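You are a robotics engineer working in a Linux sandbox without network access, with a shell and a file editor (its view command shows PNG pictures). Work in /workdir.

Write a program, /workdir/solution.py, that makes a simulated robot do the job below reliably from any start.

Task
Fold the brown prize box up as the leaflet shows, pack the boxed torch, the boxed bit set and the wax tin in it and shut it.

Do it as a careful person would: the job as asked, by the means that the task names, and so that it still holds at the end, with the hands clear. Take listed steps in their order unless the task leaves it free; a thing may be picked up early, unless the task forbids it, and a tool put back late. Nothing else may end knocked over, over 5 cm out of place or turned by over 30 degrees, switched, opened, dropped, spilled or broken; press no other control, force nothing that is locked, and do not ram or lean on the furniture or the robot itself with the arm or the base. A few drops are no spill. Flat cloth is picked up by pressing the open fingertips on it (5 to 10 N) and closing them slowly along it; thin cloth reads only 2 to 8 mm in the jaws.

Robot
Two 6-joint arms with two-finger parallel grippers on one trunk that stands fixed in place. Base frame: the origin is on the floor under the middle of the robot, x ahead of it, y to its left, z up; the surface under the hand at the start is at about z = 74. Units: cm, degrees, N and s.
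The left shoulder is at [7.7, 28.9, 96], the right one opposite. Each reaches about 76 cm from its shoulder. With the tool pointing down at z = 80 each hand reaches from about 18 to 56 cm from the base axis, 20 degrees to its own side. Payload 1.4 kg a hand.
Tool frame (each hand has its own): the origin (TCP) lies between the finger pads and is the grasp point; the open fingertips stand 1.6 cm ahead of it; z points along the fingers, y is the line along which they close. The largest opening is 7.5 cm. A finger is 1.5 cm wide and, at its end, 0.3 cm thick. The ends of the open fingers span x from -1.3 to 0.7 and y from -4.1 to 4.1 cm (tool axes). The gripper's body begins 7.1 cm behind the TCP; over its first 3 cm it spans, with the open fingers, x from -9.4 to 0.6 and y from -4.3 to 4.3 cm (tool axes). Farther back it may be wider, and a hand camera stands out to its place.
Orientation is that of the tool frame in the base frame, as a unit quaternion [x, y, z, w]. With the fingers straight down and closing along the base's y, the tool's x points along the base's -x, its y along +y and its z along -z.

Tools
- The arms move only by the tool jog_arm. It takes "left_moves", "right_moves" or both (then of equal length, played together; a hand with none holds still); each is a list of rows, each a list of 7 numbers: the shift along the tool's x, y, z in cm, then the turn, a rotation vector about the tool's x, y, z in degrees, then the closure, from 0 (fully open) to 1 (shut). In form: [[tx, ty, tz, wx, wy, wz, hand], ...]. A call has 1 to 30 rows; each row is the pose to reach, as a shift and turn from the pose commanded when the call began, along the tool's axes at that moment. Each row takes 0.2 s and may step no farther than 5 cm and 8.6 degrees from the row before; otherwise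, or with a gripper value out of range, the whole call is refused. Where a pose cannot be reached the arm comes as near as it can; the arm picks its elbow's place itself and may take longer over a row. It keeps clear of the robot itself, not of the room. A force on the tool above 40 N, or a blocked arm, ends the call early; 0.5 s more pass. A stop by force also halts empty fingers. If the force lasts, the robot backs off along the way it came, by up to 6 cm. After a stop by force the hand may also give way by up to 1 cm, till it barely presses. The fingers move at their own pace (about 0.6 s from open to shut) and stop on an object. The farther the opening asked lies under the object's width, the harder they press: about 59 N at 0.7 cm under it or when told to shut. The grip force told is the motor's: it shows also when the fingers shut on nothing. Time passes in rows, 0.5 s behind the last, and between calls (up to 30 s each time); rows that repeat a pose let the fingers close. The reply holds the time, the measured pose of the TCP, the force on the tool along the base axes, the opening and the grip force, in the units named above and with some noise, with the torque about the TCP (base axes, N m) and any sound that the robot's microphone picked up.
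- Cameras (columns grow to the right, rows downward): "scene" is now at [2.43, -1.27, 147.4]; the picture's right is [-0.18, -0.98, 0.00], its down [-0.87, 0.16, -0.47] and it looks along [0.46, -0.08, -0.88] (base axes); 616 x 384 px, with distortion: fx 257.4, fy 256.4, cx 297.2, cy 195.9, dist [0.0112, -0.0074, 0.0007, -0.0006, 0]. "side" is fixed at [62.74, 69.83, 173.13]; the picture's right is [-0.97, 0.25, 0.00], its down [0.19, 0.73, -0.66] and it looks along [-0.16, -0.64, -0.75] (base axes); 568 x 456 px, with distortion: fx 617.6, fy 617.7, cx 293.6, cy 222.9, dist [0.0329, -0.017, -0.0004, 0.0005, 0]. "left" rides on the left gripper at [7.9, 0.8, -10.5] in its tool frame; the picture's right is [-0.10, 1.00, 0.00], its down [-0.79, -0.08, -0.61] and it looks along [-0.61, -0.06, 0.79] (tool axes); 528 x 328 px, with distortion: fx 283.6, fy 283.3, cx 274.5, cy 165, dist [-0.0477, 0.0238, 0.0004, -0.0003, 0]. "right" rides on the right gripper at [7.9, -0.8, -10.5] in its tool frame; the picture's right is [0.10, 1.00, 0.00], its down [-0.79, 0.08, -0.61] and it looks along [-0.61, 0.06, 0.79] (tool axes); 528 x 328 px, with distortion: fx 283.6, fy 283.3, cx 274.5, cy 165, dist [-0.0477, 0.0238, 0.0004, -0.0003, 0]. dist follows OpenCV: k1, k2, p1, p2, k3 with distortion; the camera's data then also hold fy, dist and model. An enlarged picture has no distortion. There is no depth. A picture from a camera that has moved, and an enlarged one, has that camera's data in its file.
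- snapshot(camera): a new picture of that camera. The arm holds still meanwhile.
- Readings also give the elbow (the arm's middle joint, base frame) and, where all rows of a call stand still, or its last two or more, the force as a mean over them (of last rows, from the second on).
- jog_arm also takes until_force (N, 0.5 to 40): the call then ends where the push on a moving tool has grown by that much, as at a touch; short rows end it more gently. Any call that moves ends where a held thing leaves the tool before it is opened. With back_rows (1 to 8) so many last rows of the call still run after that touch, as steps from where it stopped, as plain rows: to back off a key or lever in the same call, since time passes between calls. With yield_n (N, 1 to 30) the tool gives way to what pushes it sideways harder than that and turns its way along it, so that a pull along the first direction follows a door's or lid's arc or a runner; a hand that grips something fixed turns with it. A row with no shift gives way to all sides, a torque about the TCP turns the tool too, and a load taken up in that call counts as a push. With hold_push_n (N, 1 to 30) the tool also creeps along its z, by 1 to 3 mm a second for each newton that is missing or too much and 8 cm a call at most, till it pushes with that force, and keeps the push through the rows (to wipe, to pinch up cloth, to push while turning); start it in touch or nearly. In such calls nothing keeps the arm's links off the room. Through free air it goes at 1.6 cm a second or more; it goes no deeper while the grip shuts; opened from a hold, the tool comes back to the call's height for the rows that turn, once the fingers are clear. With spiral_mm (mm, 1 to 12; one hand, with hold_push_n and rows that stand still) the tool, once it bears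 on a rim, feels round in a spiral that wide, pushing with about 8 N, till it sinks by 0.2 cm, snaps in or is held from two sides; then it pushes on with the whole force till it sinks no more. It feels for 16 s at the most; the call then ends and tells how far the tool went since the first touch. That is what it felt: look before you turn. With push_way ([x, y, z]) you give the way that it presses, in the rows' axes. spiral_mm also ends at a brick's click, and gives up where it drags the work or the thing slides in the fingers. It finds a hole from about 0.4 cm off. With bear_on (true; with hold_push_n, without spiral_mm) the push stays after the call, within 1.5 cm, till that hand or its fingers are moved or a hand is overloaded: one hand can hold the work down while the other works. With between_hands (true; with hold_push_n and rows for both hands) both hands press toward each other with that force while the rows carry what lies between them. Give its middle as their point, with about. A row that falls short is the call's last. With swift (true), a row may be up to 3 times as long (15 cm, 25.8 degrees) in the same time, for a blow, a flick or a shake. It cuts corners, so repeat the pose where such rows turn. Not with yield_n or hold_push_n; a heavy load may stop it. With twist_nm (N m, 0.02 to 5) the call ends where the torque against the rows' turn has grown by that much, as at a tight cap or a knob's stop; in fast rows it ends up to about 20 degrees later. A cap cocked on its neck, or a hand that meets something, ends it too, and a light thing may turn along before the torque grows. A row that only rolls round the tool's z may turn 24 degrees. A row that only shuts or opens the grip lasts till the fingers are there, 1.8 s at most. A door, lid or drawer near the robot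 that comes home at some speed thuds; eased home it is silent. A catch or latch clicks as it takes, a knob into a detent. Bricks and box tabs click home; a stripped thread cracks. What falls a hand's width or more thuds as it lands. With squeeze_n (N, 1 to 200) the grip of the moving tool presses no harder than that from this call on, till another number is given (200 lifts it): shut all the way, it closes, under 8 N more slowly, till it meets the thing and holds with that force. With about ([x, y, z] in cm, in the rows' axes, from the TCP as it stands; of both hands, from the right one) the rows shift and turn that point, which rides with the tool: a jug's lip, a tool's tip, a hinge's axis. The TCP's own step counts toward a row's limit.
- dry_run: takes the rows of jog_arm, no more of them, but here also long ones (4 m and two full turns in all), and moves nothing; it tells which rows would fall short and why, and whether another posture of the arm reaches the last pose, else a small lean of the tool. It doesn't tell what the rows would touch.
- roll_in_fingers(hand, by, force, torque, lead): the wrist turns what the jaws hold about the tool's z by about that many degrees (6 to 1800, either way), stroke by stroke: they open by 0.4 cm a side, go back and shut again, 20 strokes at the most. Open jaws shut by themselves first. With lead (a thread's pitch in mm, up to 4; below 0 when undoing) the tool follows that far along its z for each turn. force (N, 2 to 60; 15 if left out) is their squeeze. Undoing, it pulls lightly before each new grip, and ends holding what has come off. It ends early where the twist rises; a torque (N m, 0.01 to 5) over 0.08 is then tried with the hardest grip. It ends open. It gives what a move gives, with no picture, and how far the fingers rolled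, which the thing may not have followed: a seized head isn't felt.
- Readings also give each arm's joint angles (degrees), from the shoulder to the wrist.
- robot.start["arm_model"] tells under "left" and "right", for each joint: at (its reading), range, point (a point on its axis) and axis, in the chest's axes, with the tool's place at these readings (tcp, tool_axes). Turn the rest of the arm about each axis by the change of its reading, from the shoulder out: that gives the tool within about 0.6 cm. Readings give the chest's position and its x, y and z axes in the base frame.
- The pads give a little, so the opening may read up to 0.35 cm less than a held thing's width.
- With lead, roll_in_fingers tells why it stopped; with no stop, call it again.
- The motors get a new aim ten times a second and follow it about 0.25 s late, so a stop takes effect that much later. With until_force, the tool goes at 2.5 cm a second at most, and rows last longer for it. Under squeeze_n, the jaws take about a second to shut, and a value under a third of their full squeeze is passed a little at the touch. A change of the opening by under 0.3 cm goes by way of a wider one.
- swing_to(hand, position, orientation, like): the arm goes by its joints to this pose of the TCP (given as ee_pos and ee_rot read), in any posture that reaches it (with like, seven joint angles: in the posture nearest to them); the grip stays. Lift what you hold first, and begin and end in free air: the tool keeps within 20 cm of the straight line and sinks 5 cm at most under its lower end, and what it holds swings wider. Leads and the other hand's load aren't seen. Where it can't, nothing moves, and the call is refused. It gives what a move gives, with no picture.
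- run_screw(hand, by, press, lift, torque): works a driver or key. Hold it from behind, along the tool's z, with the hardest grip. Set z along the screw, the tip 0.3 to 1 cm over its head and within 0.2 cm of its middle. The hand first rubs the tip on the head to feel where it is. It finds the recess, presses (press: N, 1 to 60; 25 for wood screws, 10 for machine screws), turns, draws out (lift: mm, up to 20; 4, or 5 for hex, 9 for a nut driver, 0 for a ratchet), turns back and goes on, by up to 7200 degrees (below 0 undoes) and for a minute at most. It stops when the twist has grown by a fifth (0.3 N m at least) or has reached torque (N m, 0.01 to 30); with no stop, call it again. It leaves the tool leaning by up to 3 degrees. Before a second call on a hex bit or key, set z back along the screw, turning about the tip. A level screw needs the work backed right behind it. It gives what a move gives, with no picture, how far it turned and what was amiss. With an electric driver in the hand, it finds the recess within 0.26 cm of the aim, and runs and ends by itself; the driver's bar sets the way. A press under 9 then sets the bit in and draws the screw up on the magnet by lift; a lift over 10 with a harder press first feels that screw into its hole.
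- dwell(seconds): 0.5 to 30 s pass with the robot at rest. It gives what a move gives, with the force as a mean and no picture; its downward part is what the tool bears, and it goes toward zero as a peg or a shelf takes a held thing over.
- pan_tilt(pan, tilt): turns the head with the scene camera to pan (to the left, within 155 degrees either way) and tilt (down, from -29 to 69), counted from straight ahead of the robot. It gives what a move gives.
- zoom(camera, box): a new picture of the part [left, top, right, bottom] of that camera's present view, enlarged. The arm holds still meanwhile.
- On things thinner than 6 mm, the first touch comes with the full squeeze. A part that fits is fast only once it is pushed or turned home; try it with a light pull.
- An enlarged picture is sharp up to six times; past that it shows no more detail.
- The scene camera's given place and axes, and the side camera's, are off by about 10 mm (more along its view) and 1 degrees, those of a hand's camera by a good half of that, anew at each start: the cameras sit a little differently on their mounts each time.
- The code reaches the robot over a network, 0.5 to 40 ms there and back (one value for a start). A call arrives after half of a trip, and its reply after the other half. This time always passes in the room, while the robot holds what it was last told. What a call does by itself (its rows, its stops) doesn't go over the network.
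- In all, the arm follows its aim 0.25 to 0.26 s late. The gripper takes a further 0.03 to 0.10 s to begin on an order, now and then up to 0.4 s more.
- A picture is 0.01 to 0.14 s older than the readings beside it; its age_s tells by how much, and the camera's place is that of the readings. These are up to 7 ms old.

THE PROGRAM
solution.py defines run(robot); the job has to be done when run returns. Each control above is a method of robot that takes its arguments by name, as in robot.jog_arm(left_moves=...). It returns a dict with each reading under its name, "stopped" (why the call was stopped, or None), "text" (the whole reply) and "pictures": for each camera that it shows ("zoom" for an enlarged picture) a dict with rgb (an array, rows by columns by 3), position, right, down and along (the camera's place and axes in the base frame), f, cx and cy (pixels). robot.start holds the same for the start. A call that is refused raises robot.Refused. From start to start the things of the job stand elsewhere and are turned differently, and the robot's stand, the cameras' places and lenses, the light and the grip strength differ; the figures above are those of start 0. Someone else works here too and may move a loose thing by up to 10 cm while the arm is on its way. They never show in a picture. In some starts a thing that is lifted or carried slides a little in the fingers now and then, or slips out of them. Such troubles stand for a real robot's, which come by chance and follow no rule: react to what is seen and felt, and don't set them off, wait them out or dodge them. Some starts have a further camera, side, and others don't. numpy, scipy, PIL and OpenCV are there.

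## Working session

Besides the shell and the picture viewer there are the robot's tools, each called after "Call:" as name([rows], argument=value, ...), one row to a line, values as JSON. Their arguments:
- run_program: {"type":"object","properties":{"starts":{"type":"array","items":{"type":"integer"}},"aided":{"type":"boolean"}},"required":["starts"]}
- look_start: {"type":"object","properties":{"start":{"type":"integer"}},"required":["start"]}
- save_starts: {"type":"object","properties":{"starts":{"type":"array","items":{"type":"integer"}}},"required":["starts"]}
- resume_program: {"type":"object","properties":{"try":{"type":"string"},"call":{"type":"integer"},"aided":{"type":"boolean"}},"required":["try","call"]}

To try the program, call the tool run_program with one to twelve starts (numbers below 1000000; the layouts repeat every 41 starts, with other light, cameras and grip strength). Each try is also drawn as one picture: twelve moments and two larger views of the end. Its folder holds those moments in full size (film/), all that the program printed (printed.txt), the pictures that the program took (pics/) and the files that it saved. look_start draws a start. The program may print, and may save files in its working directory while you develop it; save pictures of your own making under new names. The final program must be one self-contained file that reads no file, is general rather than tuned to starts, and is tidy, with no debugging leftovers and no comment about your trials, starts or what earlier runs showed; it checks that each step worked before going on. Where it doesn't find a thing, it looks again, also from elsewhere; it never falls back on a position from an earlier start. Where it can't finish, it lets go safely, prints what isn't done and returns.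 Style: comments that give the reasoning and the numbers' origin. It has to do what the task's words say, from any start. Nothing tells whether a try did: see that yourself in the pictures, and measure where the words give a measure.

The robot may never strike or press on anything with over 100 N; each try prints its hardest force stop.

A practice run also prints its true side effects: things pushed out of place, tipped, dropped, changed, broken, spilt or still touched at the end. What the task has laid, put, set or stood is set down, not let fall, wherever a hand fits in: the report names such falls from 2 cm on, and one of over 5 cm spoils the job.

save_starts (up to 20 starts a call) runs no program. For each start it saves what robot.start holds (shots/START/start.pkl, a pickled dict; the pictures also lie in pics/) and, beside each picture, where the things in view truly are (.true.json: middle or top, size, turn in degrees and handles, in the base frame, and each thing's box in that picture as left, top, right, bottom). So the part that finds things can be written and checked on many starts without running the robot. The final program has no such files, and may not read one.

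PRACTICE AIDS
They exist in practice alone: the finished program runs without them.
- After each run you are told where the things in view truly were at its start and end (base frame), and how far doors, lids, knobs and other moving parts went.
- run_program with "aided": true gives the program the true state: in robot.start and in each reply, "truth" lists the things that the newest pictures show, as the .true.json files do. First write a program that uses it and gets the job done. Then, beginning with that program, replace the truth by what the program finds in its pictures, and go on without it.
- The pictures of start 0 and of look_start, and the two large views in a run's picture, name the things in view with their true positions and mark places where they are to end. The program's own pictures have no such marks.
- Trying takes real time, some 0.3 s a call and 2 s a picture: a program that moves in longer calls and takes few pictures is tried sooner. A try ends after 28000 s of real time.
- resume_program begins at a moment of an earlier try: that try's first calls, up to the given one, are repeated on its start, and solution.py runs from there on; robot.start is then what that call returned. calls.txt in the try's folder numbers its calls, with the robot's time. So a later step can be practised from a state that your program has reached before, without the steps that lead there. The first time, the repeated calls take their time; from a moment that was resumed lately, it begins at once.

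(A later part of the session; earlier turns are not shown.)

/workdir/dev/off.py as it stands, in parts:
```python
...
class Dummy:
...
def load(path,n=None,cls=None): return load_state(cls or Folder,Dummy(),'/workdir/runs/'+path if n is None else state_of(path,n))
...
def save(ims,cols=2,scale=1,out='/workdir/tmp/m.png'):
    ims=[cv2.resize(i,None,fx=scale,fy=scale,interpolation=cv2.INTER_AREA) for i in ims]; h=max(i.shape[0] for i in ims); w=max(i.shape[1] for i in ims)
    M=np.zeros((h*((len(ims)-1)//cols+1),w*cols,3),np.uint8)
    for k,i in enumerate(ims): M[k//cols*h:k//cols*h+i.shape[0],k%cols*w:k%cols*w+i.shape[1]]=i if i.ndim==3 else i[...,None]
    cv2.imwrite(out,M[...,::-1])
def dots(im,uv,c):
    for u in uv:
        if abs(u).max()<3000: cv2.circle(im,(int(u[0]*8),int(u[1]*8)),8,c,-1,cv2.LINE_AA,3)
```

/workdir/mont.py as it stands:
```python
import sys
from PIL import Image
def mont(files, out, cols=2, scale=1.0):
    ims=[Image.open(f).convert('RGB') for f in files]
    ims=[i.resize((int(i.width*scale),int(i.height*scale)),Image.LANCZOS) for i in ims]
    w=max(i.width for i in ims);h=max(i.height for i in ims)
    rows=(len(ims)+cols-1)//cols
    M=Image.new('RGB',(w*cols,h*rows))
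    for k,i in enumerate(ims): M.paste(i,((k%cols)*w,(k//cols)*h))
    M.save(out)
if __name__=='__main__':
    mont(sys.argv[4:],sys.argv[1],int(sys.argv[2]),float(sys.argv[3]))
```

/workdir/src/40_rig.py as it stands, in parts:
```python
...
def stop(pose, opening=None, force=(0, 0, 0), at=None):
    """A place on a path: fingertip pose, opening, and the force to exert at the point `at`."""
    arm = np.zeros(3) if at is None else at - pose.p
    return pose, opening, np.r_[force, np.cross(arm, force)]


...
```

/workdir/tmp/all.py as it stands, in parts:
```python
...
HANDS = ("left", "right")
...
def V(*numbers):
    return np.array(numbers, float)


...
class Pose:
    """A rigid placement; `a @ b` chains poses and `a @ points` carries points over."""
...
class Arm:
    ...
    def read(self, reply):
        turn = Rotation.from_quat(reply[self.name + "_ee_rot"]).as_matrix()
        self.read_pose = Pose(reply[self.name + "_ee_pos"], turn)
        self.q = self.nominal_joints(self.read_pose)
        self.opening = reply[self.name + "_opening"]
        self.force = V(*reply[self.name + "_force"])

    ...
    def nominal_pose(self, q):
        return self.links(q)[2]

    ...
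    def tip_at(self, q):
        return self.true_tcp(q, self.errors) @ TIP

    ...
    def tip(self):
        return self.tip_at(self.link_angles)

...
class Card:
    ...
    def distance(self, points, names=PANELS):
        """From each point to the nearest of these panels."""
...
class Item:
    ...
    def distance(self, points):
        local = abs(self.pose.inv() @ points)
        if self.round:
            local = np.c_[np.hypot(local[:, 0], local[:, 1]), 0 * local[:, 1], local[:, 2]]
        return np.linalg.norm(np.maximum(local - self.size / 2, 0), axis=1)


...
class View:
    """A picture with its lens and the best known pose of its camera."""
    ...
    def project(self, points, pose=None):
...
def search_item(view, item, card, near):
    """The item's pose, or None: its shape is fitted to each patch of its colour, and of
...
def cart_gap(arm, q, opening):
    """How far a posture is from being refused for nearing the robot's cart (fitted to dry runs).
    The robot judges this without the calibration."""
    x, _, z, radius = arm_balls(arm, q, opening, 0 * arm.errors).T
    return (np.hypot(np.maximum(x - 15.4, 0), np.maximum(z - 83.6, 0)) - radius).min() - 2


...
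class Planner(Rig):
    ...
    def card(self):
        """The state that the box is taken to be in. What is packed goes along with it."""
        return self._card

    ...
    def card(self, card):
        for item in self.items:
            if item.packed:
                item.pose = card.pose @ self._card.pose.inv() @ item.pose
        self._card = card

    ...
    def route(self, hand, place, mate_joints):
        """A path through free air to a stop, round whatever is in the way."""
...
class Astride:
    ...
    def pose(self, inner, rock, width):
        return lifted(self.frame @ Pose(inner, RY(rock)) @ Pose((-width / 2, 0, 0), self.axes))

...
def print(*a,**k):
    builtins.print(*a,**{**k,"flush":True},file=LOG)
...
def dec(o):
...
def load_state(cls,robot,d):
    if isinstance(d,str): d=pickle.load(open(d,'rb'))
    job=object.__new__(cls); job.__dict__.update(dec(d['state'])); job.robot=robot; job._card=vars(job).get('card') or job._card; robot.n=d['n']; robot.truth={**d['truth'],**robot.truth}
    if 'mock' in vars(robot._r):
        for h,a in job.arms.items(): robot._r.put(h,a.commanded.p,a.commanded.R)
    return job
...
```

```bash
cd /workdir && cat src/60_plan.py src/65_survey.py; cat dev/off.py
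```

```text
# ------------------------------------------------------------------ choosing how to reach

HOLD_FORCE = V(0, 0, -16)         # a crease resists with 3 to 5 N; this pins the box against that
TABLE_FRICTION = 0.7
SINK = 0.35             # a pressing hand aims this much too low, so that it has landed before it pushes
FLOOR_SPOTS = np.array([(x, y, CARD) for x in (-4.5, 0, 4.5) for y in (-4, 3)])


def finger_edges(opening):
    """Points on the outer edges of both fingers, about the fingertips."""
    back = np.arange(0, 7.7, 0.1)
    thick = opening / 2 + np.interp(back, (0, 3, 7.7), (0.15, 0.75, 2.4))
    return np.vstack([np.c_[x, side * thick, -back] for x in (0.55 + 0 * back, -0.55 - back) for side in (-1, 1)])


def lifted(pose):
    """A pose raised so that the lower corner of the fingertips comes where their middle was."""
    return pose.shifted(V(0, 0, 0.55 * abs(pose.R[2, 0])))


def up(place, height):
    return stop(place[0].shifted(V(0, 0, height)), place[1])


def landing(place):
    """Stops that bring the fingers down on a place softly."""
    return [up(place, height) for height in (1.4, 0.7, 0.3, 0, 0)]


def apart(a, b):
    """The least distance between two sets of balls."""
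    return (cdist(a[:, :3], b[:, :3]) - a[:, 3:] - b[:, 3]).min()


def cart_gap(arm, q, opening):
    """How far a posture is from being refused for nearing the robot's cart (fitted to dry runs).
    The robot judges this without the calibration."""
    x, _, z, radius = arm_balls(arm, q, opening, 0 * arm.errors).T
    return (np.hypot(np.maximum(x - 15.4, 0), np.maximum(z - 83.6, 0)) - radius).min() - 2


def elbow_room(gap):
    """The score for arms that come this near each other."""
    return np.where(gap > ARM_GAP, (gap - ARM_GAP) / 3, -np.inf)


class NoRoom(Trouble):
    """The arms can't do a step where the box now lies."""


class Stroke:
    """One way for a hand to do something: its stops, the box's state at each, and a rating.
    The other hand is at work beside it for the first `shared` stops."""

    def __init__(self, hand, stops, cards, cost=0.0, detail=None, shared=None):
        self.hand, self.stops, self.cards, self.cost, self.detail = hand, stops, cards, cost, detail
        self.shared = shared or len(stops)
        self.score, self.balls, self.joints, self.touched = 1 - cost, None, [], ()

    def add_cost(self, extra):
        self.cost, self.score = self.cost + extra, self.score - extra


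def allowed(strokes, touched):
    """Let the fingers touch these things in these strokes."""
    for stroke in strokes:
        stroke.touched = touched
    return strokes


class Planner(Rig):
    """Chooses strokes that the arms can do, and ways to them."""

    def __init__(self, robot):
        super().__init__(robot)
        self.items, self._card = [], None
        self.leaflet, self.table_edge, self.wall, self.clutter = None, None, None, None
        self.chance = np.random.default_rng(0)
        self.variety = 0.0          # chance costs make a further try at a step differ from the last
        self.demand = 0             # rather than do with a lower score than this, the box is moved

    @property
    def card(self):
        """The state that the box is taken to be in. What is packed goes along with it."""
        return self._card

    @card.setter
    def card(self, card):
        for item in self.items:
            if item.packed:
                item.pose = card.pose @ self._card.pose.inv() @ item.pose
        self._card = card

    def room_gap(self, balls):
        """The least distance of these balls to the robot's mounting plate, to the leaflet, which leans
        back by about 25 degrees, to the right-hand limit, and to low things left of the items."""
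        (x, y, z), local = balls[:, :3].T, self.leaflet.inv() @ balls[:, :3]
        plate = np.hypot(np.maximum(x - 11.5, 0), np.maximum(z - 97, 0))
        leaflet = np.maximum(0.4 * local[:, 2] - local[:, 0], local[:, 1])
        clutter = np.maximum(self.clutter - y, z - TABLE - 4)
        return (np.min([plate, leaflet, y - self.wall, clutter], 0) - balls[:, 3]).min()

    def vary(self, strokes):
        for stroke, extra in zip(strokes, self.chance.uniform(0, self.variety, len(strokes))):
            stroke.add_cost(extra)

    def gaps(self, balls, card, touched=()):
        """From each ball to the nearest panel or item, other than those named."""
        gaps = card.distance(balls[:, :3], [name for name in PANELS if name not in touched])
        for item in self.items:
            if item.name not in touched:
                gaps = np.minimum(gaps, item.distance(balls[:, :3]))
        return gaps - balls[:, 3]

    def rate(self, stroke):
        """Score a stroke: 1 less its cost if it has room everywhere. Only the fingers may come
        near the things that it names as touched."""
        arm, count = self.arms[stroke.hand], len(stroke.stops)
        stroke.score, joints, score, swept = -np.inf, [], 1.0, []
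        for pose, _, push in stroke.stops:
            q = arm.joints_for(pose)
            score = min(score, (min(joint_margin(q), joint_margin(q + arm.strain(q, push))) - 2) / 6)
            if score < 0:
                return
            joints.append(q)
        wrist, widest = np.array(joints)[:, 3:], max(place[1] for place in stroke.stops)
        for k in np.unique(np.r_[1, stroke.shared - 1, np.linspace(0, count - 1, 7).astype(int),
                                 wrist.argmin(0), wrist.argmax(0)]):
            q, card, (_, opening, push) = joints[k], stroke.cards[k], stroke.stops[k]
            balls, strained = arm_balls(arm, q, opening), q + arm.strain(q, push)
            body = balls[FINGER_BALLS:]
            score = min(score, self.gaps(balls, card, stroke.touched).min() / 0.6, self.gaps(body, card).min() / 1.2,
                        (body[:, 2] - body[:, 3] - TABLE - 2).min() / 1.2, self.room_gap(balls) / 1.5,
                        cart_gap(arm, strained, widest) / 0.5)
            if score < 0:
                return
            if k < stroke.shared:
                swept.append(balls)
                stroke.joints.append(strained)
        stroke.score, stroke.balls = score - stroke.cost, np.unique(np.vstack(swept), axis=0)

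    def attitudes(self, hand, place):
        """Hand axes worth trying at a place, each with a small cost for leaning."""
        arm = self.arms[hand]
        bearing = atan2(*(arm.foot - place)[1::-1])
        leans = [(0, 0), *product((18, 36, 50), (-80, -40, 0, 40, 80))]
        for (lean, toward), facing in product(leans, range(-100, 101, 25)):
            R = RZ(bearing) @ tool(facing, lean, toward)
            if joint_margin(arm.joints_for(Pose(place, R))) > 4:
                yield R, lean / 300

    def holds(self, hand, cards, spots, force=HOLD_FORCE):
        """Ways to press shut fingers on one of these spots while the box goes through these states."""
        strokes = []
        for spot in spots:
            places = [card.pose @ spot - V(0, 0, SINK) for card in cards]
            if (self.table_edge.inv() @ V(*places))[:, 0].min() < 1.5:
                continue
            drag = TABLE_FRICTION * unit(places[-1] - places[0])
            for R, cost in self.attitudes(hand, places[0] + V(0, 0, 6)):
                stops = [stop(lifted(Pose(place, R)), 0, force - force[2] * drag * (k > 0))
                         for k, place in enumerate(places)]
                strokes.append(Stroke(hand, [up(stops[0], 6), *stops, up(stops[-1], 6)],
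                                      [cards[0], *cards, cards[0]], cost))
        touched = [name for name in PANELS if cards[0].distance(cards[0].pose @ spots, [name]).min() < 0.6]
        return allowed(strokes, touched)

    def refused(self, *strokes):
        """Those of these strokes, done one after the other, that the robot's own collision check would stop."""
        aims, rows = {stroke.hand: self.arms[stroke.hand].aim for stroke in strokes}, []
        for stroke in strokes:
            for q in [*np.linspace(aims[stroke.hand], stroke.joints[0], 4)[1:-1], *stroke.joints[:13]]:
                aims[stroke.hand] = q
                rows.append(dict(aims))
        stopped = self.dry_run(rows)
        return [stroke for stroke in strokes if stroke.hand in stopped]

    def best_alone(self, strokes):
        """The stroke with the best score. Rating only lowers a score, so few need to be rated."""
        self.vary(strokes)
        while strokes and (stroke := max(strokes, key=lambda stroke: stroke.score)).score > self.demand:
            if stroke.balls is None:
                self.rate(stroke)
            elif self.refused(stroke):
                stroke.score = -np.inf
            else:
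                self.noted((stroke.score, stroke))
                return stroke
        raise NoRoom("no hand can get there")

    def best_pair(self, strokes, holds):
        """The stroke and hold with the best score that have room beside each other."""
        self.vary(strokes + holds)
        standing = np.array([arm_balls(arm := self.arms[hold.hand], arm.joints_for(hold.stops[1][0]), 0) for hold in holds])
        hands = np.array([hold.hand for hold in holds])
        room = np.full((len(strokes), len(holds)), np.inf)
        while room.size:
            scores = np.minimum(np.add.outer(*([way.score for way in ways] for ways in (strokes, holds))) - 1, room)
            row, column = np.unravel_index(scores.argmax(), scores.shape)
            stroke, hold = strokes[row], holds[column]
            if scores.max() <= self.demand:
                break
            if stroke.balls is None:
                self.rate(stroke)
            elif room[row, column] == np.inf:
                mates = standing[hands != stroke.hand, FINGER_BALLS - 3:]
                gaps = cdist(mates[..., :3].reshape(-1, 3), stroke.balls[:, :3]) - stroke.balls[:, 3]
                room[row] = -np.inf
                room[row, hands != stroke.hand] = elbow_room((gaps.min(1).reshape(mates.shape[:2]) - mates[..., 3]).min(1))
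            elif hold.balls is None:
                self.rate(hold)
            elif (exact := elbow_room(apart(stroke.balls, hold.balls))) < scores.max():
                room[row, column] = exact
            elif refused := self.refused(hold, stroke):
                refused[0].score = -np.inf
            else:
                self.noted((scores.max(), stroke, hold))
                return stroke, hold
        raise NoRoom("the hands have no room to work together")

    def pin(self, *holds):
        self.run({hold.hand: self.line(hold.hand, [*landing(hold.stops[1]), hold.stops[1]], 8) for hold in holds})

    def unpin(self, *holds):
        self.run({hold.hand: self.line(hold.hand, [up(hold.stops[-2], 0), hold.stops[-1]]) for hold in holds})

    def route(self, hand, place, mate_joints):
        """A path through free air to a stop, round whatever is in the way."""
        arm = self.arms[hand]
        opening = max(place[1], arm.asked_opening)
        mate = arm_balls(self.arms[other(hand)], mate_joints, FULL_OPENING)

        def room(q):
            balls = arm_balls(arm, q, opening)
            return min(self.gaps(balls, self.card).min(), (balls[:, 2] - balls[:, 3]).min() - TABLE - 4,
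                       self.room_gap(balls), cart_gap(arm, q, opening) + 1, apart(balls, mate) - ARM_GAP + 1,
                       joint_margin(q))

        start, end = arm.aim, arm.joints_for(place[0])
        needed = min(2.0, room(start) - 0.3, room(end) - 0.3)
        chance, vias = np.random.default_rng(0), []
        for attempt in range(300):
            path = self.through(hand, vias + [end], place[1])
            if all(room(q) > needed - attempt / 150 for q, *_ in path):
                return path
            shares = sorted(chance.uniform(0, 1, 1 + attempt % 2))
            pull = chance.uniform(0.1, min(1, 0.3 + attempt / 20), 6)
            vias = [(1 - pull) * (start + share * (end - start)) + pull * arm.parked for share in shares]
        raise Trouble("there is no free way for the %s hand" % hand)

    def travel(self, places):
        """Bring hands to their stops, together if they keep clear of each other that way."""
        joints, paths = {hand: arm.q for hand, arm in self.arms.items()}, {}
        for hand, place in places.items():
            paths[hand] = self.route(hand, place, joints[other(hand)])
            joints[hand] = paths[hand][-1][0]
        if len(paths) == 2 and all(apart(*(arm_balls(self.arms[hand], *aims[hand][:2]) for hand in HANDS)) > ARM_GAP + 1
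                                   for aims in in_step(paths)):
            return self.run(paths)
        for hand, path in paths.items():
            self.run({hand: path})

    def rest(self, *hands):
        self.travel({hand: stop(arm.tip_at(arm.parked), arm.asked_opening) for hand, arm in self.arms.items()
                     if hand in hands and abs(arm.aim - arm.parked).max() > 3})
        for hand in hands:
            self.arms[hand].trim = np.zeros(6)
            self.realign(hand)


# ------------------------------------------------------------------ looking

LOOK_MARGIN = 4


class Moved(Trouble):
    """Something no longer lies where it was seen."""


class Ready(Exception):
    """Ends the rehearsal of a step: a way to do it has been found."""


class Survey(Planner):
    """Finds the things, calibrates the head camera and both arms on the flat blank, and keeps watch."""

    def __init__(self, robot):
        super().__init__(robot)
        self.pan = robot.start["head pan, tilt"][0]
        self.last_look, self.wary, self.rehearsing = None, True, False

    def face(self, pan):
        self.robot.pan_tilt(pan=float(pan), tilt=58)
        return self.head_view()

    def seek(self, what, search, *views):
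        """Try `search` on these pictures, then with the head turned aside, then on the hands' pictures."""
        def pictures():
            yield from views
            yield from [self.face(self.pan + turn) for turn in (50, 25, -25, -50, 0)][::-1]
            yield from map(self.hand_view, HANDS)

        for view in pictures():
            if pose := search(view):
                return pose
        raise Trouble("the %s was not found" % what)

    def find_box(self, cards, turns, reach):
        def search(view):
            score, pose = max((search_box(view, card, turns, reach) for card in cards), key=lambda pair: pair[0])
            return pose if score > 0.5 else None
        return self.seek("box", search, self.face(self.pan))

    def find_items(self, *views):
        for item in self.items:
            near = (item.pose or self.card.pose).p
            item.pose = self.seek(item.name, lambda view: search_item(view, item, self.card, near), *views)
            rim = item.pose @ item.rim
            item.packed = zone_gap(self.card.pose.inv() @ rim).min() > -0.8
            self.clutter = max(self.clutter, rim[:, 1].max() + 3.5)

    def survey(self):
        self.run({hand: self.through(hand, [arm.parked], FULL_OPENING) for hand, arm in self.arms.items()})
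        blank = self.find_box([Card(on_table(40, 0, 0))], range(-180, 180, 4), 80)
        self.pan = atan2(*blank.p[1::-1]) / 2
        self.face(self.pan)
        view = self.head_view(Card(blank).corners, 6)
        fix = view.locate(blank, (2, 2), (24, 12, 6, 3, 3))[0] @ view.pose.inv()
        # All is measured against the blank from here on. The search gave its turn only roughly.
        untwist = Pose(blank.p, RZ(-fix.yaw)) @ Pose(-blank.p)
        self.card, self.head_fix = Card(untwist @ blank), untwist @ fix
        wide = self.head_view()
        self.leaflet = search_leaflet(wide, self.card.pose)
        self.table_edge = search_table_edge(wide, self.card.pose, self.leaflet)
        # Toward the right, only the room round the parked arm and the blank is known to be free.
        self.wall, self.clutter = min(-47, self.card.corners[:, 1].min() - 5), self.card.corners[:, 1].max()
        self.items = [item.at(None) for item in ITEMS]
        self.find_items(wide)
        for arm in self.arms.values():
            self.calibrate(arm)

    def calibration_tour(self, arm, count):
        """Postures over the blank that show it well and differ as much as possible."""
        lens, blank, options = self.lenses[arm.name], self.card.pose, []
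        for a in self.chance.uniform(-1, 1, (4000, 6)):
            place = blank @ (V(0, -3, 13) + a[:3] * V(12, 20, 5))
            bearing = atan2(*(arm.foot - place)[1::-1])
            q = arm.joints_for(Pose(place, RZ(bearing) @ RX(40 * a[3]) @ tool(110 * a[4], 20 + 35 * a[5])))
            if joint_margin(q) < 8:
                continue
            uv = lens.project(blank @ BLANK_POINTS, arm.true_camera(q, arm.errors))
            seen = lens.holds(uv, 25) & (uv[:, 1] < 0.62 * lens.rgb.shape[0])        # the fingers fill the rest
            if min((abs(BLANK_NORMALS[seen, :2]) > 0.7).sum(0)) < 30:
                continue
            balls = arm_balls(arm, q, FULL_OPENING)
            if min(self.room_gap(balls), cart_gap(arm, q, FULL_OPENING) + 4, (balls[:, 2] - balls[:, 3]).min() - TABLE) > 5.5:
                options.append(q)
        if len(options) < count:
            raise Trouble("the blank is out of the %s hand's reach" % arm.name)
        options = np.array(options)
        scaled = options / options.std(0)
        chosen = [np.linalg.norm(scaled - scaled.mean(0), axis=1).argmin()]
        while len(chosen) < count:
            chosen.append(cdist(scaled, scaled[chosen]).min(1).argmax())
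        tour = [chosen.pop(0)]
        while chosen:
            tour.append(min(chosen, key=lambda k: abs(options[k] - options[tour[-1]]).max()))
            chosen.remove(tour[-1])
        return options[tour]

    def calibrate(self, arm):
        """Find the errors in the arm's readings from its camera's pictures of the blank."""
        def misfits(errors, shots):
            return [view.misfit(edges, arm.true_camera(q, errors)) for view, q, edges in shots]

        def fit(shots):
            arm.errors = ARM_SPREAD * robust_fit(lambda x: np.concatenate(misfits(x * ARM_SPREAD, shots)) / 6,
                                                 arm.errors / ARM_SPREAD, 3)[0]

        for _ in range(3):
            arm.errors, before, shots = 0 * ARM_SPREAD, self.card, []
            for q in self.calibration_tour(arm, 12):
                path = self.route(arm.name, stop(arm.tip_at(q), FULL_OPENING), self.arms[other(arm.name)].q)
                self.play({arm.name: path + path[-1:] * 5})         # pictures lag the readings, so the arm must be at rest
                view = self.hand_view(arm.name)
                _, edges = view.locate(before.pose, (1.5, 4), (40, 30, 20, 12, 6, 3, 3))
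                if len(edges[0]) > 50:
                    shots.append((view, arm.link_angles, edges))
                    fit(shots)
            self.note_cal(arm, shots, misfits(arm.errors, shots))
            shots = [shot for shot, off in zip(shots, misfits(arm.errors, shots)) if np.sqrt(np.mean(off ** 2)) < 3]
            self.observe(before)
            if len(shots) >= 8 and (before.pose.gap(self.card.pose) < V(0.4, 1.2)).all():
                return fit(shots)
        raise Trouble("the %s arm could not be calibrated" % arm.name)

    def match_box(self, guesses):
        """Fit the box to an enlarged picture and tell whether it fits well."""
        points = np.vstack([guess.corners for guess in guesses])
        match = BoxMatch(self.head_view(points, LOOK_MARGIN), guesses[0].pose.p, self.table_edge)
        self.card, self.last_look = match.best(guesses), (points, match)
        self.note_fit(match.misfit(self.card))
        return match.misfit(self.card) < 12 and match.view.holds(match.view.project(self.card.corners)).all()

    def observe(self, *guesses):
        """Take the hands away and see how the box is folded and where everything lies."""
        self.rest(*HANDS)
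        if not self.match_box(guesses):
            pose = self.find_box(guesses, range(-60, 61, 4), 22)        # farther off, a wooden board would pass for the shut box
            self.match_box([Card(pose, guess.angles) for guess in guesses])
        if self.card.angles["front wall"] > 78:         # it stands upright only when rolled, which hides the rest
            self.card = self.card.bent(ROLLED)
        if self.card.lid_turn < 80:
            self.find_items(self.last_look[1].view, self.head_view())

    def approach(self, places):
        """Bring hands to the start of a stroke, and make sure that nobody has moved the box meanwhile."""
        if self.rehearsing:
            raise Ready
        self.travel(places)
        if self.wary:
            points, before = self.last_look
            view = self.head_view(points, LOOK_MARGIN)
            # Card on what was bare table tells. The hands' shadows are brownish too, but much fainter.
            card = (view.card_evidence() > 0.7) & (view.brown > 0.38 * before.view.smooth[..., 0])
            gained = broad_area(card & (before.brown < -0.7), 0.4, view.scale(self.card.pose.p))
            self.note_gain(gained)
            if gained > 2:
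                raise Moved("the box has been moved")
import sys,runpy,pickle,glob,json
src=''.join(open(f).read() for f in sorted(glob.glob('/workdir/src/*.py')))+open('/workdir/dev/harness.py').read()
exec(compile(src,'/workdir/tmp/all.py','exec')); open('/workdir/tmp/all.py','w').write(src)
class Dummy:
    def __init__(s): s._r=s; s.truth={}
def load(path,n=None,cls=None): return load_state(cls or Folder,Dummy(),'/workdir/runs/'+path if n is None else state_of(path,n))
def trace(run,calls,hand):
    S=pickle.load(open(glob.glob(f'/workdir/runs/{run:03d}_*/states.pkl')[0],'rb'))
    for n in calls:
        if n not in S: continue
        j=load_state(Folder,Dummy(),S[n]); a=j.arms[hand]; B=j.card.pose.inv(); t=B@a.tip; g=B@a.target
        c=true_card(S[n]['truth'].values()); d=B@j.fix@c.pose
        print(n,'f-',t@V(0,-a.opening/2,0),'f+',t@V(0,a.opening/2,0),'err',t.p-g.p,to_rotvec(t.R@g.R.T).round(1),'o %.2f/%.2f'%(a.opening,a.asked_opening),'F',(B.R@a.felt).round(0),'box',d.p[:2])
from PIL import Image
def pic(f):
    d=json.load(open(f[:-4]+'.json')); d['rgb']=np.array(Image.open(f).convert('RGB')); return d
def save(ims,cols=2,scale=1,out='/workdir/tmp/m.png'):
    ims=[cv2.resize(i,None,fx=scale,fy=scale,interpolation=cv2.INTER_AREA) for i in ims]; h=max(i.shape[0] for i in ims); w=max(i.shape[1] for i in ims)
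    M=np.zeros((h*((len(ims)-1)//cols+1),w*cols,3),np.uint8)
    for k,i in enumerate(ims): M[k//cols*h:k//cols*h+i.shape[0],k%cols*w:k%cols*w+i.shape[1]]=i if i.ndim==3 else i[...,None]
    cv2.imwrite(out,M[...,::-1])
def dots(im,uv,c):
    for u in uv:
        if abs(u).max()<3000: cv2.circle(im,(int(u[0]*8),int(u[1]*8)),8,c,-1,cv2.LINE_AA,3)
```

```bash
cd /workdir && python mont.py tmp/m.png 2 1 runs/081_start1/pics/577_zoom.png runs/081_start1/pics/578_left.png runs/081_start1/pics/579_zoom.png $(ls runs/081_start1/film/* | tail -1); ls runs/081_start1/film
```

```text
00_0s.png
01_63s.png
02_114s.png
03_213s.png
04_312s.png
05_437s.png
06_495s.png
07_648s.png
08_743s.png
09_930s.png
10_1016s.png
11_1073s.png
```

View /workdir/tmp/m.png

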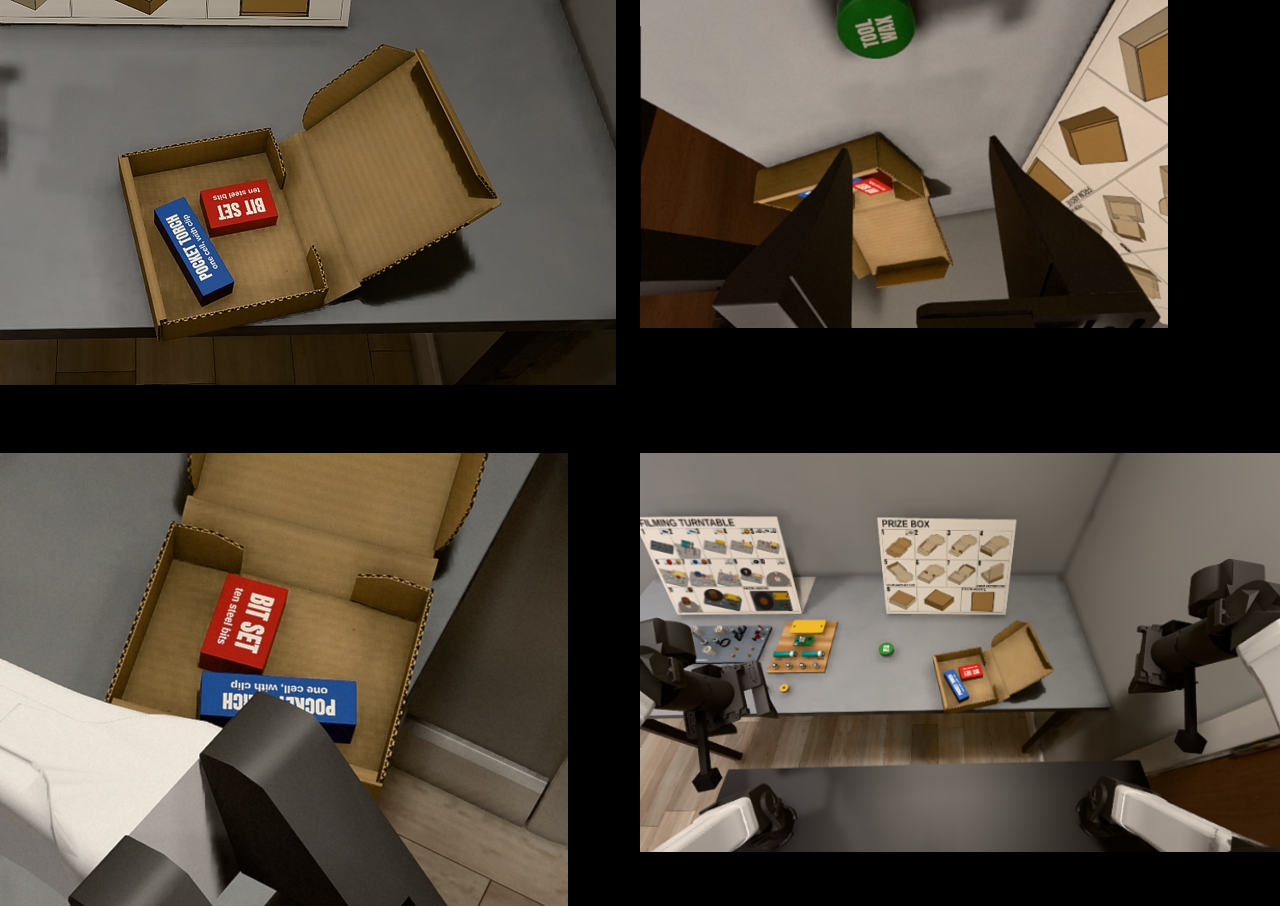

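```bash
cd /workdir && cat > tmp/a1.py <<'E'
exec(open('/workdir/dev/off.py').read())
S=pickle.load(open('/workdir/runs/081_start1/states.pkl','rb'))
for n in (538,541,542,543,544):
    j=load_state(Job,Dummy(),S[n]); a=j.arms['left']
    print(n,'q',a.q.round(1),'aim',a.aim.round(1),a.tip.p.round(1),a.force,a.opening)
j=load_state(Job,Dummy(),S[543]); a=j.arms['left']
p=j.route('left',stop(a.tip_at(a.parked),a.asked_opening),j.arms['right'].q)
for k,(q,*_) in enumerate(p): print(k+1,q.round(1),a.nominal_pose(q).p.round(1),round(cart_gap(a,q,7.5),1))
E
python tmp/a1.py; grep -n "def search_item" -A42 src/35_track.py
```

```text
538 q [-10.3  65.6  40.5  80.6 -29.3  87.5] aim [-10.1  65.4  41.4  78.1 -29.3  87.6] [50.4 16.7 80.9] [-4.1  0.2  0. ] 6.94
541 q [-10.3  65.6  40.5  80.6 -29.3  87.5] aim [-10.1  65.4  41.4  78.1 -29.3  87.6] [50.4 16.7 80.9] [-4.1  0.2  0. ] 6.94
542 q [-10.6  66.5  38.9  81.8 -29.4  87.9] aim [-10.3  65.6  40.5  80.6 -29.3  87.5] [50.4 16.4 80.8] [ 6.1 -0.5  2. ] 7.5
543 q [-10.7  74.1  19.2  89.9 -29.5  88. ] aim [-10.5  71.7  23.8  86.  -29.4  87.9] [52.7 15.8 82.8] [ 7.4 -0.9 -2. ] 7.5
544 q [ 16.7 -20.6 114.9  65.3   0.4  -0.5] aim [ 17. -20. 112.  70.   0.   0.] [ 26.1  37.9 100.4] [-1.9 -0.4 -5.7] 7.5
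1 [ -9.8  69.5  25.8  85.6 -28.7  85.8] [55.5 17.2 84.8] 21.7
2 [ -8.2  64.1  31.   84.7 -27.   80.6] [55.  19.2 87.1] 23.0
3 [ -6.6  58.7  36.2  83.7 -25.2  75.5] [54.2 21.2 89.3] 24.3
4 [ -5.   53.3  41.4  82.8 -23.5  70.3] [53.2 23.1 91.4] 25.5
5 [ -3.3  48.   46.6  81.9 -21.8  65.1] [52.  24.8 93.3] 26.6
6 [ -1.7  42.6  51.8  80.9 -20.1  60. ] [50.5 26.5 95.1] 27.7
7 [ -0.1  37.2  57.   80.  -18.3  54.8] [48.8 28.1 96.8] 28.7
8 [  1.5  31.8  62.2  79.  -16.6  49.6] [46.9 29.5 98.3] 29.5
9 [  3.1  26.4  67.4  78.1 -14.9  44.5] [44.9 30.8 99.6] 28.6
10 [  4.7  21.   72.6  77.2 -13.1  39.3] [ 42.8  32.  100.7] 27.7
11 [  6.3  15.6  77.7  76.2 -11.4  34.1] [ 40.6  33.  101.5] 26.7
12 [ 8.  10.2 82.9 75.3 -9.7 28.9] [ 38.3  33.8 102.2] 25.6
13 [ 9.6  4.8 88.1 74.3 -8.  23.8] [ 36.   34.5 102.6] 24.5
14 [11.2 -0.6 93.3 73.4 -6.2 18.6] [ 33.8  35.1 102.8] 23.3
15 [12.8 -6.  98.5 72.4 -4.5 13.4] [ 31.5  35.5 102.8] 22.1
16 [ 14.4 -11.4 103.7  71.5  -2.8   8.3] [ 29.3  35.8 102.6] 20.3
17 [ 16.  -16.8 108.9  70.6  -1.    3.1] [ 27.2  36.  102.1] 18.4
18 [ 17. -20. 112.  70.   0.   0.] [ 26.   36.1 101.7] 17.3
134:def search_item(view, item, card, near):
135-    """The item's pose, or None: its shape is fitted to each patch of its colour, and of
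136-    those that fit well the one nearest to the place `near` is taken."""
137-    hue, vivid, light = np.moveaxis(cv2.cvtColor(view.smooth, cv2.COLOR_RGB2HSV), -1, 0)
138-    coloured = ((abs(wrap(hue - item.hue)) < 22) & (vivid > 0.35) & (light > 18)).astype(np.uint8)
139-    patches, _ = cv2.findContours(cv2.morphologyEx(coloured, cv2.MORPH_CLOSE, disc(0.6 * view.scale(near))),
140-                                  cv2.RETR_EXTERNAL, cv2.CHAIN_APPROX_SIMPLE)
141-    walls = filled(coloured.shape, [body for name, body in silhouettes(view.project, card).items() if card.angles[name] > 30])
142-    body = np.vstack([item.rim + V(0, 0, item.size[2] / 2 - down) for down in (0, item.painted)])
143-    found = []
144-    for hull in (cv2.convexHull(patch)[:, 0] for patch in patches if cv2.contourArea(patch) > 30):
145-        centre, sides, yaw = cv2.minAreaRect(view.ground(hull, TABLE + item.size[2])[:, :2].astype(np.float32))
146-        if not 0.3 < np.prod(sides) / item.size[:2].prod() < 2.5:
147-            continue
148-        level = item.size[2] / 2 + CARD * (card.distance(V((*centre, TABLE)), ["floor"])[0] < CARD)
149-        low = np.maximum(hull.min(0) - np.ptp(hull, axis=0).max(), 0)
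150-        window = tuple(map(slice, low[::-1], (hull.max(0) + np.ptp(hull, axis=0).max())[::-1]))
151-        seen = filled(coloured.shape, [hull])[window]
152-        bare = ((seen | walls[window]) == 0) & (light[window] > 25)     # behind a wall or in the dark it may go on
153-
154-        def overlap(x):
155-            shape = filled(seen.shape, [view.project(on_table(*x) @ (body + V(0, 0, level))) - low])
156-            return np.count_nonzero(shape & seen) / np.count_nonzero(seen | shape & bare)
157-
158-        x = evolve(overlap, V(*centre, yaw + 90 * (sides[0] < sides[1])), (0.7, 0.7, 12), 10)
159-        if overlap(x) > 0.6:
160-            found.append((overlap(x) - np.linalg.norm(x[:2] - near[:2]) / 100, on_table(*x).shifted(V(0, 0, level))))
161-    return max(found, key=lambda pair: pair[0])[1] if found else None
162-
163-
164-def steps_across(view, frame, offsets, along):
165-    """How much brighter the table's level is just beyond each line x = offset of a frame than
166-    just before it, at these places along the line and in each colour. Thin dark lines don't count."""
167-    def brightest(reach):
168-        points = V(*product(offsets, along, [0]))[:, None] + np.outer(reach, V(1, 0, 0))
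169-        return np.log(sample(view.smooth, view.project(frame @ points)).max(1) + 20)
170-    return (brightest((0.4, 0.8, 1.2)) - brightest((-0.4, -1.0, -1.6))).reshape(len(offsets), len(along), 3)
171-
172-
173-def search_leaflet(view, blank):
174-    """A frame at the left end of the foot of the white leaflet that stands behind the blank; x points into it."""
175-    offsets, along, best = np.arange(13, 32, 0.4), np.arange(-20, 45), (-1, None)
176-    for turn in range(-40, 41, 2):
```

```bash
cd /workdir && cat > tmp/a1.py <<'E'
exec(open('/workdir/dev/off.py').read())
for d in ('081_start1','081_start58','079_start19'):
  S=pickle.load(open(f'/workdir/runs/{d}/states.pkl','rb'))
  for h in HANDS:
    last=None; out=[]
    for n in sorted(S):
        A=dec(S[n]['state']['arms'][h]) if 'arms' in S[n]['state'] else None
        if A is None: continue
        if abs(A.aim-A.parked).max()<0.5:
            e=(A.q-A.aim)
            if last is None or abs(e-last).max()>0.25: out.append(f"{n}:"+','.join('%.1f'%v for v in e[1:4]))
            last=e
    print(d,h,' '.join(out))
S=pickle.load(open('/workdir/runs/081_start1/states.pkl','rb'))
j=load_state(Job,Dummy(),S[540]); v=pickle.load(open('/workdir/runs/081_start1/view_0540.pkl','rb'))
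V0=View(dict(rgb=v['rgb'],f=v['focal'][0],fy=v['focal'][1],cx=v['centre'][0],cy=v['centre'][1],dist=v['dist']),Pose(v['p'],v['R']))
it=j.items[2]; s=search_item(V0,it,j.card,it.pose.p); print(it.name,it.pose.p,s and s.p, s and it.distance(s@it.rim).max(), j.fix@V(53.1,16.5,75))
E
OMP_NUM_THREADS=1 python tmp/a1.py; grep -n "544\|543" runs/081_start1/log.txt | cut -c1-300
```

```text
081_start1 left 1:-0.5,-0.1,0.2 32:-0.6,0.1,-0.4 33:-0.6,0.3,-0.4 71:-0.3,-0.0,-0.1 118:-0.5,0.1,-0.1 122:-0.5,0.1,-0.1 130:-0.3,0.1,-0.3 180:-0.2,-0.1,-0.2 193:-0.2,-0.1,-0.1 206:-0.3,-0.1,-1.3 219:1.5,0.2,0.7 220:-0.4,1.2,0.4 232:-0.3,0.0,-0.1 243:-0.4,0.1,0.1 269:-0.5,0.2,-0.2 282:-0.3,-0.0,-0.4 343:-1.0,0.0,-0.3 348:-1.0,0.0,-0.2 363:-0.4,-0.3,0.2 374:-0.4,0.0,0.2 385:-0.5,-0.1,-0.9 490:-0.6,-0.2,0.1 508:-0.5,0.1,0.0 521:-0.6,0.0,-1.1 534:-1.0,1.4,-0.3 544:-0.6,2.9,-4.7
081_start1 right 1:-0.4,0.1,-0.1 61:-0.3,0.2,-0.0 71:-0.5,0.3,-0.2 97:-0.3,0.0,-0.0 118:-0.4,0.1,-0.2 131:-0.7,0.5,-0.1 157:-0.3,-0.0,-0.0 168:-0.6,0.2,0.1 180:-0.4,0.1,-0.1 193:-0.6,0.3,-0.2 206:-0.6,0.3,-0.1 219:-0.6,0.6,-0.2 220:-1.0,0.5,-0.2 221:-1.0,0.2,-0.1 232:-0.5,0.2,-0.1 243:-0.6,0.3,-0.2 269:-0.5,0.1,-0.1 282:-0.3,-0.1,0.0 341:0.2,-0.5,-0.4 351:0.1,-0.2,0.1 363:-0.5,0.2,-0.1 374:-0.5,0.1,-0.1 405:-0.2,0.0,-0.0 416:-0.1,-0.2,0.3 436:-0.5,0.2,-0.1 447:-0.6,0.3,-0.3 467:0.0,-0.2,0.0 478:-0.3,-0.0,0.0 490:-0.4,0.2,-0.1 508:-0.5,0.2,0.0 512:-0.6,0.4,-0.0
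081_start58 left 1:-0.2,-0.1,0.3 33:1.1,-1.2,0.8 34:-0.3,0.1,0.8 73:-0.0,-0.4,-0.0 164:-0.5,-0.1,0.0 175:-0.4,0.3,-0.4 186:-0.0,-0.4,-0.1 206:-0.7,0.4,-0.2 262:-1.0,0.5,-0.4 270:-0.3,-0.1,-0.3 282:-0.4,0.1,-0.2 293:-0.4,-0.3,-0.0 304:-0.4,0.1,-0.1 413:-0.5,0.2,-0.2 431:-0.3,-0.0,-0.3 445:0.0,0.1,-0.5 458:-0.2,0.1,-0.4 471:-0.3,-0.1,0.0 484:-0.4,0.3,-0.5 534:-0.2,0.1,-0.5
081_start58 right 1:-0.1,0.0,0.2 63:-0.4,0.2,-0.3 73:-0.1,-0.3,0.1 100:-0.1,0.0,-0.3 114:-0.2,-0.0,-0.1 141:-0.2,-0.3,0.2 152:-0.1,-0.0,-0.1 164:-0.1,-0.3,0.3 175:-0.2,-0.2,0.1 186:0.0,-0.4,0.3 206:-0.1,-0.3,0.2 260:-0.6,-0.2,0.1 282:-0.1,0.0,0.1 293:-0.5,-0.3,0.6 304:-0.3,-0.3,-0.1 325:-0.0,-0.0,-0.4 336:-0.7,0.1,0.1 359:0.5,-1.3,0.6 370:-0.7,0.3,-0.0 401:-0.4,0.2,-0.1 413:-0.7,0.3,0.1 431:-0.7,0.4,0.2 442:-0.9,0.8,0.1 534:-0.8,0.3,0.1
079_start19 left 1:0.2,-0.4,-0.2 33:-0.1,-0.1,0.1 38:-0.4,0.0,-0.1 72:-0.4,-0.0,0.3 76:-0.7,0.2,0.5 111:-0.3,-0.1,0.2 121:-0.4,-0.0,0.4 187:-0.5,0.2,-0.1 198:-0.3,-0.2,0.0 209:-0.1,0.1,-0.2 225:-0.5,4.5,-3.4 226:-0.5,1.4,-0.1 246:-0.5,4.2,-3.3 247:-0.6,1.1,0.2 267:-0.0,3.8,-3.4 268:-0.2,1.1,0.1
079_start19 right 1:-0.4,-0.0,0.2 62:-0.3,0.2,-0.2 72:-0.7,0.3,0.1 101:-0.4,-0.2,-0.2 111:-1.0,0.4,-0.0 128:-0.7,0.5,-0.2 164:-0.3,-0.1,0.0 175:-0.5,0.2,-0.2 187:-0.1,-0.3,0.4 198:-0.2,0.2,-0.2 225:-2.4,2.9,-2.3 227:-1.2,1.2,-0.2 246:-2.1,2.5,-1.9 248:-1.2,1.2,-0.1 267:-2.3,2.7,-1.9 269:-1.1,1.2,0.0
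wax tin [51.17 16.58 75.  ] [48.98 20.43 75.  ] 4.427889454245625 [51.45 16.85 75.  ]
89:  >>[544] stopped in row 18 (left hand): the arm was blocked; the commanded pose is now the measured one
```

```bash
cd /workdir && cat > tmp/a1.py <<'E'
exec(open('/workdir/dev/off.py').read())
S=pickle.load(open('/workdir/runs/081_start1/states.pkl','rb'))
ims=[]
for n in (527,540):
    j=load_state(Job,Dummy(),S[n]); v=pickle.load(open('/workdir/runs/081_start1/view_%04d.pkl'%n,'rb'))
    V0=View(dict(rgb=v['rgb'],f=v['focal'][0],fy=v['focal'][1],cx=v['centre'][0],cy=v['centre'][1],dist=v['dist']),Pose(v['p'],v['R']))
    im=v['rgb'].copy()
    for it in j.items: dots(im,V0.project(it.pose@(it.rim+V(0,0,it.size[2]/2))),(255,255,0))
    dots(im,V0.project(j.card.corners),(0,255,255)); ims.append(im); print(v['p'],v['R'][:,2])
save(ims)
for n in range(523,545):
    if n in S:
        a=load_state(Job,Dummy(),S[n]).arms['left']; print(n,S[n]['t'],a.q.round(1),(a.q-a.aim).round(1),a.heading,a.force)
E
OMP_NUM_THREADS=1 python tmp/a1.py; cat runs/081_start1/pics/578_left.json | head -c 900
```

```text
[30.99 27.48 86.76] [ 0.57 -0.72 -0.39]
[52.37 29.24 87.05] [-0.16 -0.91 -0.38]
523 1038.8 [ 16.6 -20.6 112.   68.9   0.2  -0.5] [-0.4 -0.6  0.  -1.1  0.2 -0.5] [ 1.   -1.    1.   -1.   -0.86 -1.  ] [-0.5  0.3 -1.5]
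525 1043.8 [-15.4  24.3 116.9  21.2 -14.9  31.9] [-0.1 -0.   0.3  0.2 -0.2  0.1] [-1.  1.  1. -1. -1.  1.] [3.3 1.5 1.7]
526 1043.8 [-15.4  24.3 116.9  21.2 -14.9  31.9] [-0.1 -0.   0.3  0.2 -0.2  0.1] [-1.  1.  1. -1. -1.  1.] [3.3 1.5 1.7]
527 1043.8 [-15.4  24.3 116.9  21.2 -14.9  31.9] [-0.1 -0.   0.3  0.2 -0.2  0.1] [-1.  1.  1. -1. -1.  1.] [3.3 1.5 1.7]
528 1045.3 [-15.8  33.3 119.9   9.4 -14.4  31.2] [-0.2  0.1 -0.1  0.6  0.1 -0.3] [-1.    1.    1.   -1.    0.39 -1.  ] [0.5 0.2 2.1]
529 1047.8 [-15.9  33.3 120.5   8.4 -14.3  31.2] [-0.3  0.1  0.5 -0.4  0.3 -0.3] [-1.    1.    1.   -1.    0.39 -1.  ] [0.  1.9 0.9]
530 1051.7 [-41.   68.   39.1  58.5 -17.6  37.9] [-0.2  1.8 -1.1  1.8  0.5 -0.3] [-1.  1. -1.  1.  1. -1.] [13.  -9.7 -1.5]
531 1051.7 [-41.   68.   39.1  58.5 -17.6  37.9] [-0.2  1.8 -1.1  1.8  0.5 -0.3] [-1.  1. -1.  1.  1. -1.] [13.  -9.7 -1.5]
532 1053.2 [-41.   69.9  46.8  46.9 -17.6  37.6] [-0.2 -0.1  0.2  0.6  0.4 -0.5] [-1.  1.  1. -1.  1. -1.] [-0.3  2.   1.3]
533 1054.9 [-40.8  66.1  40.3  56.4 -17.6  37.8] [-0.1 -0.1  0.1 -0.2  0.5 -0.3] [-0.31 -1.   -1.    1.    0.72 -0.33] [ 9.3 -9.3 -1.5]
534 1059.0 [ 16.7 -21.  113.4  69.7   0.5  -0.8] [-0.3 -1.   1.4 -0.3  0.5 -0.8] [ 1. -1.  1.  1.  1. -1.] [ 1.7 -1.6 -1.2]
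535 1059.0 [ 16.7 -21.  113.4  69.7   0.5  -0.8] [-0.3 -1.   1.4 -0.3  0.5 -0.8] [ 1. -1.  1.  1.  1. -1.] [ 1.7 -1.6 -1.2]
536 1059.0 [ 16.7 -21.  113.4  69.7   0.5  -0.8] [-0.3 -1.   1.4 -0.3  0.5 -0.8] [ 1. -1.  1.  1.  1. -1.] [ 1.7 -1.6 -1.2]
538 1065.4 [-10.3  65.6  40.5  80.6 -29.3  87.5] [-0.2  0.2 -0.9  2.5  0.  -0.1] [-1.  1. -1.  1. -1.  1.] [-4.1  0.2  0. ]
539 1065.4 [-10.3  65.6  40.5  80.6 -29.3  87.5] [-0.2  0.2 -0.9  2.5  0.  -0.1] [-1.  1. -1.  1. -1.  1.] [-4.1  0.2  0. ]
540 1065.4 [-10.3  65.6  40.5  80.6 -29.3  87.5] [-0.2  0.2 -0.9  2.5  0.  -0.1] [-1.  1. -1.  1. -1.  1.] [-4.1  0.2  0. ]
541 1065.4 [-10.3  65.6  40.5  80.6 -29.3  87.5] [-0.2  0.2 -0.9  2.5  0.  -0.1] [-1.  1. -1.  1. -1.  1.] [-4.1  0.2  0. ]
542 1067.0 [-10.6  66.5  38.9  81.8 -29.4  87.9] [-0.3  0.9 -1.7  1.2 -0.1  0.4] [-1.  1. -1.  1. -1.  1.] [ 6.1 -0.5  2. ]
543 1068.7 [-10.7  74.1  19.2  89.9 -29.5  88. ] [-0.3  2.4 -4.5  3.9 -0.1  0.1] [-1. -1. -1.  1. -1.  1.] [ 7.4 -0.9 -2. ]
544 1073.3 [ 16.7 -20.6 114.9  65.3   0.4  -0.5] [-0.3 -0.6  2.9 -4.7  0.4 -0.5] [ 1. -1.  1. -1.  1. -1.] [-1.9 -0.4 -5.7]
{"position": [55.96, 28.79, 87.17], "right": [0.9704, -0.2245, -0.0897], "down": [-0.0067, -0.3959, 0.9182], "along": [-0.2417, -0.8904, -0.3857], "f": 283.6, "cx": 274.5, "cy": 165.0, "fy": 283.3, "dist": [-0.0477, 0.0238, 0.0004, -0.0003, 0], "model": "radial", "age_s": 0.025}
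```

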